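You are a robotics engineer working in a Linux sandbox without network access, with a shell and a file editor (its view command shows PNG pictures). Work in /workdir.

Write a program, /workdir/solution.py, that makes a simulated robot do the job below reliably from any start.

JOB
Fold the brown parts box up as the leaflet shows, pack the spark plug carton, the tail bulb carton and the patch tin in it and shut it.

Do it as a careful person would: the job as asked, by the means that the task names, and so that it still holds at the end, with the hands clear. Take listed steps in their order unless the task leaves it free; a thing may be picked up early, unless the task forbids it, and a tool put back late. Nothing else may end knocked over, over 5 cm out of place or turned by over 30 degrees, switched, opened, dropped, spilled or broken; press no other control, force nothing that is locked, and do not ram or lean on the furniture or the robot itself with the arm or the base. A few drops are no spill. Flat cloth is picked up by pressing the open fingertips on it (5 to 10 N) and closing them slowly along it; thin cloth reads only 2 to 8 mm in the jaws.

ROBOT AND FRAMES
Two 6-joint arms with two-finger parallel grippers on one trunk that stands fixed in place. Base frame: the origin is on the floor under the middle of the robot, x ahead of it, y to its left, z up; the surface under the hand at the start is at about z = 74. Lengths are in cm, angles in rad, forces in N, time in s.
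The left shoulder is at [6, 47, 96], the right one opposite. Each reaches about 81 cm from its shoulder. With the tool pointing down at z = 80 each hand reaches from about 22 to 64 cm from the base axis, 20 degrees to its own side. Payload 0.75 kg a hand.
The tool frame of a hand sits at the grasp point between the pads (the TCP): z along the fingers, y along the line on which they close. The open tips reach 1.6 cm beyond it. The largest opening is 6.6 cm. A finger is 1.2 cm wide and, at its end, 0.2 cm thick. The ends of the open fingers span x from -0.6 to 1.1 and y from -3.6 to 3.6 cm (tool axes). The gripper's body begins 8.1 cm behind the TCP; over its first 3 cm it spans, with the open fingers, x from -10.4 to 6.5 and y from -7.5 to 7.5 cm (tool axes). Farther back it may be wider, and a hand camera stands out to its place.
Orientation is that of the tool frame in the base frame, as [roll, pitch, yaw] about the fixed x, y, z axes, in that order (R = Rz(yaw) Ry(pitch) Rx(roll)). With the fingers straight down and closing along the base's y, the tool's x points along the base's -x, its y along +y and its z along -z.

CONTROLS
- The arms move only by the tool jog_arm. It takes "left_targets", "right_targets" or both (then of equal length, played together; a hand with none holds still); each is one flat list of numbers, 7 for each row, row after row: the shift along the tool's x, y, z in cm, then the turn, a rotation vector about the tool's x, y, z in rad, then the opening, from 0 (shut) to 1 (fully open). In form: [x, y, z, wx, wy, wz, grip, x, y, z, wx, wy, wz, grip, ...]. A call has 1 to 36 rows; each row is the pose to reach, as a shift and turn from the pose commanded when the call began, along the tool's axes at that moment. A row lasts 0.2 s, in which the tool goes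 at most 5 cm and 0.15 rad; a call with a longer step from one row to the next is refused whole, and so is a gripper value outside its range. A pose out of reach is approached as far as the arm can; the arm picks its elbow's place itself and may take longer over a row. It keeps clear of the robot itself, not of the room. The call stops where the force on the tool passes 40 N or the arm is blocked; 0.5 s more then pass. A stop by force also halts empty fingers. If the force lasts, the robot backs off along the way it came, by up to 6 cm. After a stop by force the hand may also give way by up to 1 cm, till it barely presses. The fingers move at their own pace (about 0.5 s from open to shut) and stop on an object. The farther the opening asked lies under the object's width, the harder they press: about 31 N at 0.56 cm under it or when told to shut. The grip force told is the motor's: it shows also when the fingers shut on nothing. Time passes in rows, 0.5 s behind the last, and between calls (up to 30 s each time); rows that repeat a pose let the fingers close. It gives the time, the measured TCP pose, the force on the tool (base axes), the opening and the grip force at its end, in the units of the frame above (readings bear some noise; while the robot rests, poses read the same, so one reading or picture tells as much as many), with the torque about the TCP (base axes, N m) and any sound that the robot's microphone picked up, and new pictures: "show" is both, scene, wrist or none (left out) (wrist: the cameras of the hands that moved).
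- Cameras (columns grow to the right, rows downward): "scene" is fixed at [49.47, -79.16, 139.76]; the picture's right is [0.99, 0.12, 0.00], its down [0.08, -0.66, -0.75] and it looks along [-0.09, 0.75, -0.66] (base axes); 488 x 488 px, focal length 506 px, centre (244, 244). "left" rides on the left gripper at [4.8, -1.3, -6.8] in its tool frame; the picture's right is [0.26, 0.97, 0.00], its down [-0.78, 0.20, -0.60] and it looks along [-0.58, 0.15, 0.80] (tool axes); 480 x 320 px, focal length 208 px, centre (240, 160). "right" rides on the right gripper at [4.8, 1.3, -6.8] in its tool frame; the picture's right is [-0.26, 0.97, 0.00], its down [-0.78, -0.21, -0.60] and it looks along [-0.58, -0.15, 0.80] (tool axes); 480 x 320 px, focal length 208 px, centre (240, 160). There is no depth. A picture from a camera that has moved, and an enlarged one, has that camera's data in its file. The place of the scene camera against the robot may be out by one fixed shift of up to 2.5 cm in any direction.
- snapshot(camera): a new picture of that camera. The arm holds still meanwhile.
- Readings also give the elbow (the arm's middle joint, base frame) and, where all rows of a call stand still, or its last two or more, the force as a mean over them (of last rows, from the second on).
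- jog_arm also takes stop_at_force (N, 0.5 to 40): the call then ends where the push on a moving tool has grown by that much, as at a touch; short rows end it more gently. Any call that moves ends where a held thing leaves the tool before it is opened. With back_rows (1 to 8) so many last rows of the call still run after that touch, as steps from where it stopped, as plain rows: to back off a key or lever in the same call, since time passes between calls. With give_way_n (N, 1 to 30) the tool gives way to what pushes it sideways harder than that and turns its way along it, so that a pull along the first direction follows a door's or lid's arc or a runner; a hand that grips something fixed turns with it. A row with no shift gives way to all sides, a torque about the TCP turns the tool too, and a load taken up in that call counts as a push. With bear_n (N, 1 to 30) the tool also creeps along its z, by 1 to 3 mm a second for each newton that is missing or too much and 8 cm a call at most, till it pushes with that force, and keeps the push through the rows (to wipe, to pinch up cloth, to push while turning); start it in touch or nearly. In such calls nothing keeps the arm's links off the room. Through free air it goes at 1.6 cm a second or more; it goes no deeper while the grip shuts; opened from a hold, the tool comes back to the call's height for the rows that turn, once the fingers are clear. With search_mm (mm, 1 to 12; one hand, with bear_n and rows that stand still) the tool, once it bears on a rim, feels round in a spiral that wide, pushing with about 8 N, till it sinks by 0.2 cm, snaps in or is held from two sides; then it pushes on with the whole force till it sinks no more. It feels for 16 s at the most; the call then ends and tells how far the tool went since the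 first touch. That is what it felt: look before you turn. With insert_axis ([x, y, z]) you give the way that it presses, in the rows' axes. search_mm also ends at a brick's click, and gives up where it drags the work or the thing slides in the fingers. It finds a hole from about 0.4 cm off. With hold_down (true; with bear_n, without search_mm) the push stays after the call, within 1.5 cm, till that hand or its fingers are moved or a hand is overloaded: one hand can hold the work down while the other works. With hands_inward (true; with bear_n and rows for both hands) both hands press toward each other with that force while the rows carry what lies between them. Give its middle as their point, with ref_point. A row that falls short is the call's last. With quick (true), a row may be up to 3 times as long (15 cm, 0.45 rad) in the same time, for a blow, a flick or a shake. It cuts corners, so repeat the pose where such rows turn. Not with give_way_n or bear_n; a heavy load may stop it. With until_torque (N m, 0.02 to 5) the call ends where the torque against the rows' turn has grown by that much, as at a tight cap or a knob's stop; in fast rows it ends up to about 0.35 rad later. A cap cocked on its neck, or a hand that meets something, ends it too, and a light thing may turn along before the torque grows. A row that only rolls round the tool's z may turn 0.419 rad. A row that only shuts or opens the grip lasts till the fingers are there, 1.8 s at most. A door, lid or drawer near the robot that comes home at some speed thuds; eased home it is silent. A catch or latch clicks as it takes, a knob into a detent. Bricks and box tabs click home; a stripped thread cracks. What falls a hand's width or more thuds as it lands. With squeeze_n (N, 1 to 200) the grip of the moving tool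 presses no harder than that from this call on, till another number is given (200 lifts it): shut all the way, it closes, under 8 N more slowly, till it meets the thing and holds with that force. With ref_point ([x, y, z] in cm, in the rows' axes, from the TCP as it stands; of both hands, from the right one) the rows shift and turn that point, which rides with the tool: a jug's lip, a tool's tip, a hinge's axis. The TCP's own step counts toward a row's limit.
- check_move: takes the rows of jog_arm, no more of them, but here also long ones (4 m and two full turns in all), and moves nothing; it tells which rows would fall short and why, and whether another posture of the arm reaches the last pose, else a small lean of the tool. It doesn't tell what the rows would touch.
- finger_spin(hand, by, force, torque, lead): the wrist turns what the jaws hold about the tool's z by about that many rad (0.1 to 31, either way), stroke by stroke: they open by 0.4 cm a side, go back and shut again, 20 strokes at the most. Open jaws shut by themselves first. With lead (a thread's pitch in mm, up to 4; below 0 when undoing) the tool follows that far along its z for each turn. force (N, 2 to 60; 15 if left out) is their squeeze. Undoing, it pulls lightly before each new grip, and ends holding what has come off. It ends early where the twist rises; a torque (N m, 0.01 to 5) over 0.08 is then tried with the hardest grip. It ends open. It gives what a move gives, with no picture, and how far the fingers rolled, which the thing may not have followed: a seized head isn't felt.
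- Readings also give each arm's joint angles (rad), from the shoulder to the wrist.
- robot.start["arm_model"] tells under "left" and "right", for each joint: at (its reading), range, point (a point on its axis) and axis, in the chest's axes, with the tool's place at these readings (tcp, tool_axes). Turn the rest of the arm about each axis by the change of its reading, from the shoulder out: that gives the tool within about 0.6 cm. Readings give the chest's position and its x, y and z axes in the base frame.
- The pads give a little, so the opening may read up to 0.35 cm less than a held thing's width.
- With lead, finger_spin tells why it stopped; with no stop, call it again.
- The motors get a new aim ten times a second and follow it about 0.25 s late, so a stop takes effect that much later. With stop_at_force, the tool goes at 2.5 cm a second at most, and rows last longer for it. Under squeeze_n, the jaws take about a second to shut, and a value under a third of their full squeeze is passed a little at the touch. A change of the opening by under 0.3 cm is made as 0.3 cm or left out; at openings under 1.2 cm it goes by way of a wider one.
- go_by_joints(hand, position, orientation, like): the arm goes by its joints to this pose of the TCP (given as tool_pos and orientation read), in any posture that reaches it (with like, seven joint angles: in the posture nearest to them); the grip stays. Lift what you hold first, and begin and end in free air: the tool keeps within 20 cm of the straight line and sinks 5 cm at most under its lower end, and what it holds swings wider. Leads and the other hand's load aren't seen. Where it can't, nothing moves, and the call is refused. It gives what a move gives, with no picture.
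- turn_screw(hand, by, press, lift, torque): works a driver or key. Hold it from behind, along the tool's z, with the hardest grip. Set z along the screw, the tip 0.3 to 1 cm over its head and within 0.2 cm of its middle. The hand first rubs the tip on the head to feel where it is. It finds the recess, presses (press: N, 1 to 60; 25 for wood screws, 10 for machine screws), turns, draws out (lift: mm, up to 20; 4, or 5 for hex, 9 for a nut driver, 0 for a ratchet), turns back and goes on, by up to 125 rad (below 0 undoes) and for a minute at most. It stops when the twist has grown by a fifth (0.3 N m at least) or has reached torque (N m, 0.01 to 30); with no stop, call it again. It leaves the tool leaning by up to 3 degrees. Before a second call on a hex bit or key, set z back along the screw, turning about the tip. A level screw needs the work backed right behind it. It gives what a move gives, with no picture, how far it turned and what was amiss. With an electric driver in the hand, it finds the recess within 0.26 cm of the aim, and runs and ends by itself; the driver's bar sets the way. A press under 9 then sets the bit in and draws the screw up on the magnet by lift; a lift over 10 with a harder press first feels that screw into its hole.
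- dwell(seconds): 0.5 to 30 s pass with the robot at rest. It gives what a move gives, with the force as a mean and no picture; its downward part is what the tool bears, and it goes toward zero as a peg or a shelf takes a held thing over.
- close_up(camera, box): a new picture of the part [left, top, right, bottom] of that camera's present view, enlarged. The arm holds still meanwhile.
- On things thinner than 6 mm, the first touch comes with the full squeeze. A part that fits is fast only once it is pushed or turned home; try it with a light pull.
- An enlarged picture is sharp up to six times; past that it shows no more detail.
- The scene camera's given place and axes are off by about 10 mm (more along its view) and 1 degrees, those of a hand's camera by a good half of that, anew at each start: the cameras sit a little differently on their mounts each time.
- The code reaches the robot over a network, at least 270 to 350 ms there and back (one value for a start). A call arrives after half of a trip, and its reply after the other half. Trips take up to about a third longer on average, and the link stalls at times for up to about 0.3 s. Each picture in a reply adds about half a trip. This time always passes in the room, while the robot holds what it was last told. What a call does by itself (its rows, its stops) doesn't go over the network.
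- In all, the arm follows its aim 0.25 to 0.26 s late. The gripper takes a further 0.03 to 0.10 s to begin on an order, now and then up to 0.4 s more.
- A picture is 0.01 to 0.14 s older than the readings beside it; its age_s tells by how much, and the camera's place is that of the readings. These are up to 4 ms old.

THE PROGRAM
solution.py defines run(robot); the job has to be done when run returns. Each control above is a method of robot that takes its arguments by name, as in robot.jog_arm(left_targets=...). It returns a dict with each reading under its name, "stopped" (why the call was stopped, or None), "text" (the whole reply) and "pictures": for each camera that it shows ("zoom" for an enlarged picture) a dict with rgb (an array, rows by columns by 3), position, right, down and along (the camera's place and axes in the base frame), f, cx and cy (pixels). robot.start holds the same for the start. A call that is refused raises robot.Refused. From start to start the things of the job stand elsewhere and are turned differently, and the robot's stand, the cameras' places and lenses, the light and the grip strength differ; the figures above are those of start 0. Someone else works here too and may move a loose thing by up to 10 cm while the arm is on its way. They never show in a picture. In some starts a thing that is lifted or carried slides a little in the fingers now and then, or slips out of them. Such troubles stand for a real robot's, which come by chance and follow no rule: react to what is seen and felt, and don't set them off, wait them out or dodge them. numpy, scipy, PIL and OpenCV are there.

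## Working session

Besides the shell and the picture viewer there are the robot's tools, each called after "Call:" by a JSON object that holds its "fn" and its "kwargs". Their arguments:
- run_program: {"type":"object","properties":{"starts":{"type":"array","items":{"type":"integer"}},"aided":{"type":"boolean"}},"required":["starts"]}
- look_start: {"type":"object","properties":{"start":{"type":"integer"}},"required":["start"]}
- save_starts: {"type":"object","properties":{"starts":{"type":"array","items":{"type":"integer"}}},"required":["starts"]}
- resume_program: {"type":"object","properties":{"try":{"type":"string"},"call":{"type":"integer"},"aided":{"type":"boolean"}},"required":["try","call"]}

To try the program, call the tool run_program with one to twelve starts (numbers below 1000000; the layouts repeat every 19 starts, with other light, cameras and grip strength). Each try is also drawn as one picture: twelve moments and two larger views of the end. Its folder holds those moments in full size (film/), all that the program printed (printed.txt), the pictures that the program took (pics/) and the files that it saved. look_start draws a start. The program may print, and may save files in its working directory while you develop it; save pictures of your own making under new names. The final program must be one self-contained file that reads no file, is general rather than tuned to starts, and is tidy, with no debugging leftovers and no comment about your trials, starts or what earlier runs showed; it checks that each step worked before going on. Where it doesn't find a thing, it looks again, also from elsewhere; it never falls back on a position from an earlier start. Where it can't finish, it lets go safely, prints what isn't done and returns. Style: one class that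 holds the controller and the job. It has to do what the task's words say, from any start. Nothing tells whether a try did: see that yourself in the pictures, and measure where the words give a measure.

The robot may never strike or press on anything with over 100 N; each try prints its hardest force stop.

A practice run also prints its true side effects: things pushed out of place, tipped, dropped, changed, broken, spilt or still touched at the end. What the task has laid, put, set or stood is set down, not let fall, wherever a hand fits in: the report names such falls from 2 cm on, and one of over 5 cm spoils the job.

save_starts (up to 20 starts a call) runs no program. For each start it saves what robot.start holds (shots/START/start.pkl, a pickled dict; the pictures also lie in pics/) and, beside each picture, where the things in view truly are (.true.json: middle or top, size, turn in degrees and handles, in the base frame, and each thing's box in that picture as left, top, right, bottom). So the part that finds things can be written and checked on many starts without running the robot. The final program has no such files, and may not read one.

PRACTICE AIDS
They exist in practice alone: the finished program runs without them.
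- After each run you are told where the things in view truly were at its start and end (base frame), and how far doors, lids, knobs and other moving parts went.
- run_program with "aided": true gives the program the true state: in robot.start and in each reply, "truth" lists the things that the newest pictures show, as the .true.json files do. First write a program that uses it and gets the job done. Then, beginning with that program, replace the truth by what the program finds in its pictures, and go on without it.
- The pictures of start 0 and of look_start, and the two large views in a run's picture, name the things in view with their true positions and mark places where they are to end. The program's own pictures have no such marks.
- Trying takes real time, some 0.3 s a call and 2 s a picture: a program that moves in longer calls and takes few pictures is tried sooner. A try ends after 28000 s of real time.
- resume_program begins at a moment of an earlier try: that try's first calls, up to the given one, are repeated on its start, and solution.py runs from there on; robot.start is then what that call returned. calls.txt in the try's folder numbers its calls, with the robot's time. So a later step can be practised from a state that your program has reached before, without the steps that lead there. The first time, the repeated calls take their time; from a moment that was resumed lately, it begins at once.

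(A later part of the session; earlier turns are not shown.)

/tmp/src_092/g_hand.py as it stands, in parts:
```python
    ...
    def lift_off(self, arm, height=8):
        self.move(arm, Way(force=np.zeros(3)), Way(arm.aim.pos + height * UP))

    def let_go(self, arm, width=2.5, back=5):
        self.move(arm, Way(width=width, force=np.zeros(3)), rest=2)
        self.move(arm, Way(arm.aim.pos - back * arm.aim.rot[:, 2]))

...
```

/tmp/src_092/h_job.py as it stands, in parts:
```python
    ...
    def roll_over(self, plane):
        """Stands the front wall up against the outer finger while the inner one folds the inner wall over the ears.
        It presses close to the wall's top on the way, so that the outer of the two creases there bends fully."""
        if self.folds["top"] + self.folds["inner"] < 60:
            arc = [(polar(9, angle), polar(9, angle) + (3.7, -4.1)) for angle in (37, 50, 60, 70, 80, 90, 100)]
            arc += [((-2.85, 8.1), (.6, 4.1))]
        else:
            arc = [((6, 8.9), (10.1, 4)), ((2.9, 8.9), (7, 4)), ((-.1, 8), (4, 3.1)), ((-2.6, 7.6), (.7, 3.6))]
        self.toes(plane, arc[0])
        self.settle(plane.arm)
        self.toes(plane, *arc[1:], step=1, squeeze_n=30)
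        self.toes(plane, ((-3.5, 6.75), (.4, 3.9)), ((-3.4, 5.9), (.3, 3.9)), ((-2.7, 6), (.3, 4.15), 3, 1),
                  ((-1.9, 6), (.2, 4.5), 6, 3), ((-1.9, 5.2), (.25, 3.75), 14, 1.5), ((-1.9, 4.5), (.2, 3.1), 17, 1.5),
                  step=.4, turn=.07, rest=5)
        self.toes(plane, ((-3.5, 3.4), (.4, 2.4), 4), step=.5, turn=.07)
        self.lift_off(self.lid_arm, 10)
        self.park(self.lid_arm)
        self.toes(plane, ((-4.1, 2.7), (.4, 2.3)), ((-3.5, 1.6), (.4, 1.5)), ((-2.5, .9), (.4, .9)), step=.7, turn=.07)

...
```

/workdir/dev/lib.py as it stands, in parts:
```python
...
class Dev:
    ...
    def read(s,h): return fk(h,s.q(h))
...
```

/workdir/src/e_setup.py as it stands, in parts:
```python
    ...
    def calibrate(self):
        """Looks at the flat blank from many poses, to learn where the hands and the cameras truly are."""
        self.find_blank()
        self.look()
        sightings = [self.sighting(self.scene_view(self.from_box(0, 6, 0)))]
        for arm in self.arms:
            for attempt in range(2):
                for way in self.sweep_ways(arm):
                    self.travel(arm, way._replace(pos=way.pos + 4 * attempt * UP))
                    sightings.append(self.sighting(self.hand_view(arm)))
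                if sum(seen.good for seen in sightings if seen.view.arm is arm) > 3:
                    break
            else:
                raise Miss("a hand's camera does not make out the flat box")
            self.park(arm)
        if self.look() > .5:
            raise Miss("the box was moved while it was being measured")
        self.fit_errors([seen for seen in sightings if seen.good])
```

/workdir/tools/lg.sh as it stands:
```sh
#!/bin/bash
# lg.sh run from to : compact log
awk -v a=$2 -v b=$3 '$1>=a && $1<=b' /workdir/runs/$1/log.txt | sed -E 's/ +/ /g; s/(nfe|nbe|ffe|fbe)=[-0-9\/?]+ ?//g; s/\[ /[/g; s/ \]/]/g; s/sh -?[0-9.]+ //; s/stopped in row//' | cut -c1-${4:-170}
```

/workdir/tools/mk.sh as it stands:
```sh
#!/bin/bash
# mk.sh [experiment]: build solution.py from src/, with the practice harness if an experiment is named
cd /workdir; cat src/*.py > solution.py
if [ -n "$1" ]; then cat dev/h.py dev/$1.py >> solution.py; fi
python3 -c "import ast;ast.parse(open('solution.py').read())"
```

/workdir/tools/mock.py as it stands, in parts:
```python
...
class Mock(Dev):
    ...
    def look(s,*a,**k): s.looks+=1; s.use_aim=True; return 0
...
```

```bash
cd /workdir; for x in 092_start46:563 092_start48:668 092_start49:590 092_start44:674 084_start23:681 084_start28:588 100_start553:61; do r=${x%:*}; n=${x#*:}; echo "== $x"; tools/lg.sh $r $((n-12)) $((n+6)) 160; done; grep -h "robot's body" runs/{084,092,100}*/log.txt | head -3;  grep -l "robot's body" runs/{084,092,100}*/log.txt; grep -l thud runs/{084,092,100}*/log.txt
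```

```text
== 092_start46:563
554 spot patch tin right (array([49.2, -42.2, 64.1]), array([0.09, -0.35]), -1)
560 STOPPED  6 (right hand): the held thing left the tool; the comma [[1.0, -0.6, 0.5], [-0.8, -0.1, -1.3]]
563 carry patch tin False None true ([49.0, -41.7, 75.0], 62.0, 0)
564 spot patch tin None (array([49.2, -42.1, 62.]), array([0.19, -0.37]), 0)
568 spot patch tin right (array([49.1, -42.1, 61.4]), array([0.08, -0.36]), -1)
== 092_start48:668
657 look () moved 0.3 pose [37.3 -3.9 179.9] err [-0.52 0.15 -0.09] share 0.95 [36] front=90/90 top=89/82 inner=90/97 back=31/33 flap=48/49 ns=88/90 nw=93/93 fs
662 spot tail bulb carton left (array([44. , -47.1, 0.7]), array([-0.54, -0.01]), 1)
668 carry tail bulb carton False None true ([45.6, 52.2, 75.3], -3.0, 0)
669 spot tail bulb carton None None
671 spot tail bulb carton right None
673 spot tail bulb carton left (array([45.2, -52.1, 3.]), array([-0.4 , 0.09]), 0)
== 092_start49:590
580 look () moved 0.3 pose [36.8 4.2 180.1] err [-0.44 -0.12 0.09] share 1.01 [109] front=92/90 top=90/80 inner=90/99 back=29/32 flap=56/55 ns=90/90 nw=89/89 fs
584 spot spark plug carton left (array([37.4, 42.7, 69.]), array([-0.48, -0.55]), 2)
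590 carry spark plug carton False None true ([32.2, 43.4, 75.2], -112.0, 0)
591 spot spark plug carton None (array([31.9, 43.2, 69.]), array([-0.33, -0.19]), 1)
595 spot spark plug carton left (array([31.7, 42.8, 71.]), array([-0.49, -0.64]), 3)
== 092_start44:674
662 look () moved 0.1 pose [37. -4. 179.8] err [0.18 -0.46 -1.25] share 0.99 [96] front=90/90 top=90/80 inner=90/99 back=31/31 flap=49/45 ns=91/90 nw=96/96 fs=9
666 spot patch tin right (array([43.9, -46.9, 0.1]), array([-0.2 , -0.49]), -1)
671 STOPPED  6 (right hand): the held thing left the tool; the comma [[1.3, -0.7, -0.4], [0.5, -1.0, -2.4]]
674 carry patch tin False None true ([44.1, -46.2, 75.0], -179.0, 0)
675 spot patch tin None None
677 spot patch tin left None
679 spot patch tin right (array([44.2, -46.7, 0.5]), array([0.06, -0.45]), -1)
== 084_start23:681
669 look () moved 0.2 pose [37.2 -4. 180.] err [0.61 -0.17 0.] share 0.99 [102] front=91/90 top=90/80 inner=90/99 back=31/32 flap=51/52 ns=90/90 nw=96/98 fs=90/
674 spot patch tin right (array([44.2, -47. , 0.6]), array([0.31, -0.33]), 1)
678 STOPPED  6 (right hand): the held thing left the tool; the comma [[0.3, -0.4, -0.3], [0.3, 0.4, -1.8]]
681 carry patch tin False None true ([43.8, -46.8, 75.0], -179.0, 0)
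682 spot patch tin None (array([44.3, -47. , 0.7]), array([0.54, -0.2]), 0)
687 spot patch tin right (array([44. , -47. , 0.8]), array([0.22, -0.23]), 0)
== 084_start28:588
580 look () moved 0.7 pose [37.4 -3.6 179.5] err [0.21 0.49 0.47] share 0.99 [114] front=91/90 top=90/81 inner=90/98 back=31/32 flap=55/51 ns=89/89 nw=95/95 fs=
583 spot patch tin right (array([43.9, -47. , 0.4]), array([0.79, 0.69]), 1)
588 carry patch tin False None true ([37.1, -51.1, 75.0], 178.0, 0)
589 spot patch tin None None
591 spot patch tin left None
593 spot patch tin right (array([37.8, -50.6, -0.1]), array([0.72, 0.52]), 2)
== 100_start553:61
 52 carry spark plug carton True [54. -47. 180.] true ([54.8, 46.6, 75.2], 179.0, 0)
 56 spot patch tin right (array([27.1, 21.5, 2.7]), array([-0.14, -0.05]), 0)
 61 carry patch tin False None true ([35.4, -21.4, 75.0], 179.0, 0)
 62 spot patch tin None (array([35.6, 21.6, 0.5]), array([0.24, 0.16]), -1)
 65 spot patch tin right (array([35.2, 21.2, 2.8]), array([-0.21, -0.2]), 2)
1038 NOTE right hand out of reach, approached as far as the arm can: row 18 (row 18: the arm would meet the robot's body; short by
1127 NOTE right hand out of reach, approached as far as the arm can: row 18 (row 18: the arm would meet the robot's body; short by
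1234 NOTE right hand out of reach, approached as far as the arm can: row 19 (row 19: the arm would meet the robot's body; short by
runs/084_start27/log.txt
runs/092_start40/log.txt
```

```bash
cd /workdir; grep -B2 -A1 "force on the tool" runs/{084,092,100}*/log.txt | cut -c6-230 | sed -E 's/ +/ /g; s/\/log.txt//'; cat tools/lg.sh
```

```text
084_start25-263 STOPPED stopped in row 15 (left hand): the held thing left the tool; the comma [[1.1, -0.5, 0.2], [0.7, 0.6, 0.4]]
084_start25-264 l [-0.68 0.3 38. 5.72 16.83 0. 4.92] in [-0.28 0.21] out [3.56 3.18] w 4.86 sh 0.5 F [-7 3 16] ns=85 nfe=-9 nbe=-9 fs=18 box(38.3,11.2,182)t0
084_start25:266 STOPPED stopped in row 11 (left hand): the force on the tool passed its limit [[-0.1, 0.2, -0.6], [0.1, 0.7, 0.3]]
084_start25-266 WITHDRAW ns=85 nfe=-9 nbe=-9 fs=18 box(38.0,11.3,182)t0

084_start27-784 l [-3. 12. -8.75 6.58] in [-3.64 11.72] out [ 2.87 10.76] w 6.58 sh 0.3 F [-2 2 -2] front=52 top=32 inner=76 ns=86 nfe=88 nbe=87 fs=83 ffe=86 fbe=86 box(37.7,-1.9,182)t0
084_start27-786 look () moved 2.0 pose [ 38.1 -2. 181.7] err [ 0.37 -0.12 -0.27] share 0.98 [6, 6, 131, 168, 8] front=53/52 top=41/32 inner=65/76 ns=85/86 nfe=88/88 nbe=88/87 fs=84/83 ffe=94/86 fbe=83/86
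084_start27:793 STOPPED stopped in row 4 (right hand): the force on the tool passed its limit [[-1.9, 1.7, 3.9], [-0.6, -1.1, 5.4]]
084_start27-793 WITHDRAW front=52 top=32 inner=76 ns=86 nfe=88 nbe=87? fs=83 ffe=86 fbe=86 box(37.7,-1.8,182)t0

084_start27-888 l [-3. 12. -8.75 6.58] in [-3.35 11.68] out [ 3.19 10.71] w 6.61 sh 0.3 F [-2 2 -1] front=52 top=32 inner=76 ns=86 nfe=88 nbe=87 fs=83 ffe=86 fbe=86 box(37.2,-1.6,181)t0
084_start27-890 look () moved 1.9 pose [ 37.6 -1.7 181. ] err [ 0.38 -0.14 0.01] share 0.98 [16, 16, 140, 174, 150] front=53/52 top=41/32 inner=65/76 ns=86/86 nfe=88/88 nbe=88/87 fs=84/83 ffe=94/86 fbe=83/86
084_start27:897 STOPPED stopped in row 4 (right hand): the force on the tool passed its limit [[-1.5, 2.1, 3.2], [-0.8, 0.2, 4.1]]
084_start27-897 WITHDRAW front=52 top=32 inner=76 ns=86 nfe=88 nbe=87? fs=83 ffe=86 fbe=86 box(37.2,-1.6,181)t0

084_start27-1050 l [-3. 12. -8.75 6.58] in [-3.23 11.7 ] out [ 3.24 10.72] w 6.55 sh 0.2 F [-3 3 -2] front=52 top=33 inner=76 ns=86 nfe=88 nbe=87 fs=83 ffe=86 fbe=85 box(37.9,-2.2,182)t0
084_start27-1052 look () moved 1.8 pose [ 38.3 -2.4 181.9] err [ 0.37 -0.21 -0.14] share 0.98 [21, 21, 137, 177, 150] front=53/52 top=41/33 inner=65/76 ns=85/86 nfe=88/88 nbe=88/87 fs=84/83 ffe=94/86 fbe=83/85
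084_start27:1058 STOPPED stopped in row 4 (right hand): the force on the tool passed its limit [[-1.8, 2.2, 2.9], [-1.0, -1.1, 5.0]]
084_start27-1058 WITHDRAW front=52 top=33 inner=76 ns=86 nfe=88 nbe=87? fs=83 ffe=86 fbe=85 box(38.0,-2.3,182)t0

084_start27-1139 l [-3. 12. -8.75 6.58] in [-2.9 11.64] out [ 3.54 10.67] w 6.52 sh 0.3 F [-3 3 -2] front=52 top=33 inner=76 ns=86 nfe=88 nbe=86 fs=83 ffe=86 fbe=85 box(37.8,-1.9,182)t0
084_start27-1141 look () moved 1.6 pose [ 38.2 -2.1 182. ] err [ 0.37 -0.17 0.04] share 0.98 [20, 20, 132, 169, 150] front=53/52 top=41/33 inner=65/76 ns=85/86 nfe=88/88 nbe=88/86 fs=84/83 ffe=94/86 fbe=82/85
084_start27:1148 STOPPED stopped in row 4 (right hand): the force on the tool passed its limit [[-1.3, 1.1, 1.3], [-1.2, -0.3, 4.2]]
084_start27-1148 WITHDRAW front=52 top=33 inner=76 ns=86 nfe=88 nbe=86? fs=83 ffe=86 fbe=85 box(37.9,-1.5,183)t0

084_start27-1278 l [-3. 12. -8.75 6.58] in [-2.73 11.69] out [ 3.74 10.72] w 6.55 sh 0.3 F [-3 3 -1] front=52 top=32 inner=76 ns=86 nfe=88 nbe=86 fs=83 ffe=86 fbe=85 box(38.8,-1.2,184)t0
084_start27-1280 look () moved 1.6 pose [ 39.2 -1.3 183.8] err [ 0.38 -0.12 -0.16] share 0.98 [22, 22, 134, 170, 152] front=53/52 top=41/32 inner=65/76 ns=84/86 nfe=88/88 nbe=88/86 fs=84/83 ffe=93/86 fbe=81/85
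084_start27:1290 STOPPED stopped in row 3 (right hand): the force on the tool passed its limit [[-2.3, 1.6, 3.1], [0.0, 0.0, 4.1]]
084_start27-1290 WITHDRAW front=52 top=32 inner=76 ns=86 nfe=88 nbe=86 fs=83? ffe=86 fbe=85? box(38.8,-1.4,184)t0

084_start32-525 r [-1.94 0.3 0. 5.7 20. ] in [-1.85 0.1 ] out [4.05 0.13] w 5.9 sh -0.0 F [-3 -2 21] nw=92 fw=19 box(43.2,-2.2,179)t0
084_start32-526 r [-1.85 0.3 38. 5.22 16.83 0. 4.42] in [-1.61 0.2 ] out [1.93 2.92] w 4.46 sh 0.4 F [-6 -2 14] nw=92 fw=69 box(43.1,-2.2,178)t0
084_start32:527 STOPPED stopped (right hand): the force on the tool passed its limit at 40 N ( [[-0.1, -0.1, 0.3], [-2.6, -1.5, 6.7]]
084_start32-528 r [-1.85 8. 0. 6.6 ] in [-0.84 10.13] out [ 5.74 10.44] w 6.59 sh 0.8 F [ 0 0 -2] nw=92 fw=33 box(42.7,-1.9,176)t0

092_start40-240 STOPPED stopped in row 17 (right hand): the held thing left the tool; the comm [[1.2, -0.5, -0.4], [-0.5, -1.5, -0.2]]
092_start40-241 r [-1.05 0.3 38. 5.9 16.83 0. 5.1 ] in [-0.61 0.27] out [3.22 3.27] w 4.86 sh 0.4 F [-2 0 19] ns=87 nfe=-14 nbe=-14 fs=17 box(38.8,10.5,182)t0
092_start40:242 STOPPED stopped in row 11 (right hand): the force on the tool passed its limit [[0.1, 0.7, 0.4], [1.5, 1.0, 0.2]]
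092_start40-242 WITHDRAW ns=87 nfe=-14 nbe=-14? fs=17 box(38.6,10.4,183)t0

100_start591- 96 r [ 2.19 0.15 -2.7 6.6 20. ] in [-1.03 0.38] out [5.55 0.11] w 6.58 sh 0.0 F [ 2 -3 20] box(45.8,6.2,177)t0
100_start591- 97 r [ 2.29 0.15 -2.7 5.9 20. ] in [-0.81 0.09] out [ 5.21 -0.17] w 6.03 sh 0.4 F [-6 6 14] box(45.7,6.2,177)t0
100_start591: 98 STOPPED stopped in row 20 (right hand): the force on the tool passed its limit [[0.1, -0.4, 0.0], [-0.7, -1.0, 4.7]]
100_start591- 98 WITHDRAW ns=12 box(46.5,6.0,178)t0
#!/bin/bash
# lg.sh run from to : compact log
awk -v a=$2 -v b=$3 '$1>=a && $1<=b' /workdir/runs/$1/log.txt | sed -E 's/ +/ /g; s/(nfe|nbe|ffe|fbe)=[-0-9\/?]+ ?//g; s/\[ /[/g; s/ \]/]/g; s/sh -?[0-9.]+ //; s/stopped in row//' | cut -c1-${4:-170}
```

```bash
cd /workdir; python3 - <<'E'
p='src/h_job.py'; s=open(p).read()
s=s.replace('''        self.lift_off(self.lid_arm, 10)
''','''        self.let_go(self.lid_arm, 0, 11)
''')
open(p,'w').write(s)
p='src/e_setup.py'; s=open(p).read()
s=s.replace("if self.look() > .5:","if self.look() > 1.2:")
open(p,'w').write(s)
E
tools/mk.sh x2; cd /tmp && python3 /workdir/tools/mock.py '[0,2,5]' 'clear_table fold_sides fold_ears fold_front fold_lid_flaps raise_back pack shut' | sed -E 's/[0-9]+ [a-z_]+; //g' | cut -c1-150
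```

```text
0 t=1122 calls 360 looks 51 0 [] 
2 t=1130 calls 362 looks 51 0 [] 
5 t=1115 calls 362 looks 51 2 [('', 'right', array([ 29.,  -1., 105.]), array([1.11, 0.66, 0.63, 0.  , 1.88, 1.11]), np.float64(0.0))] 
```

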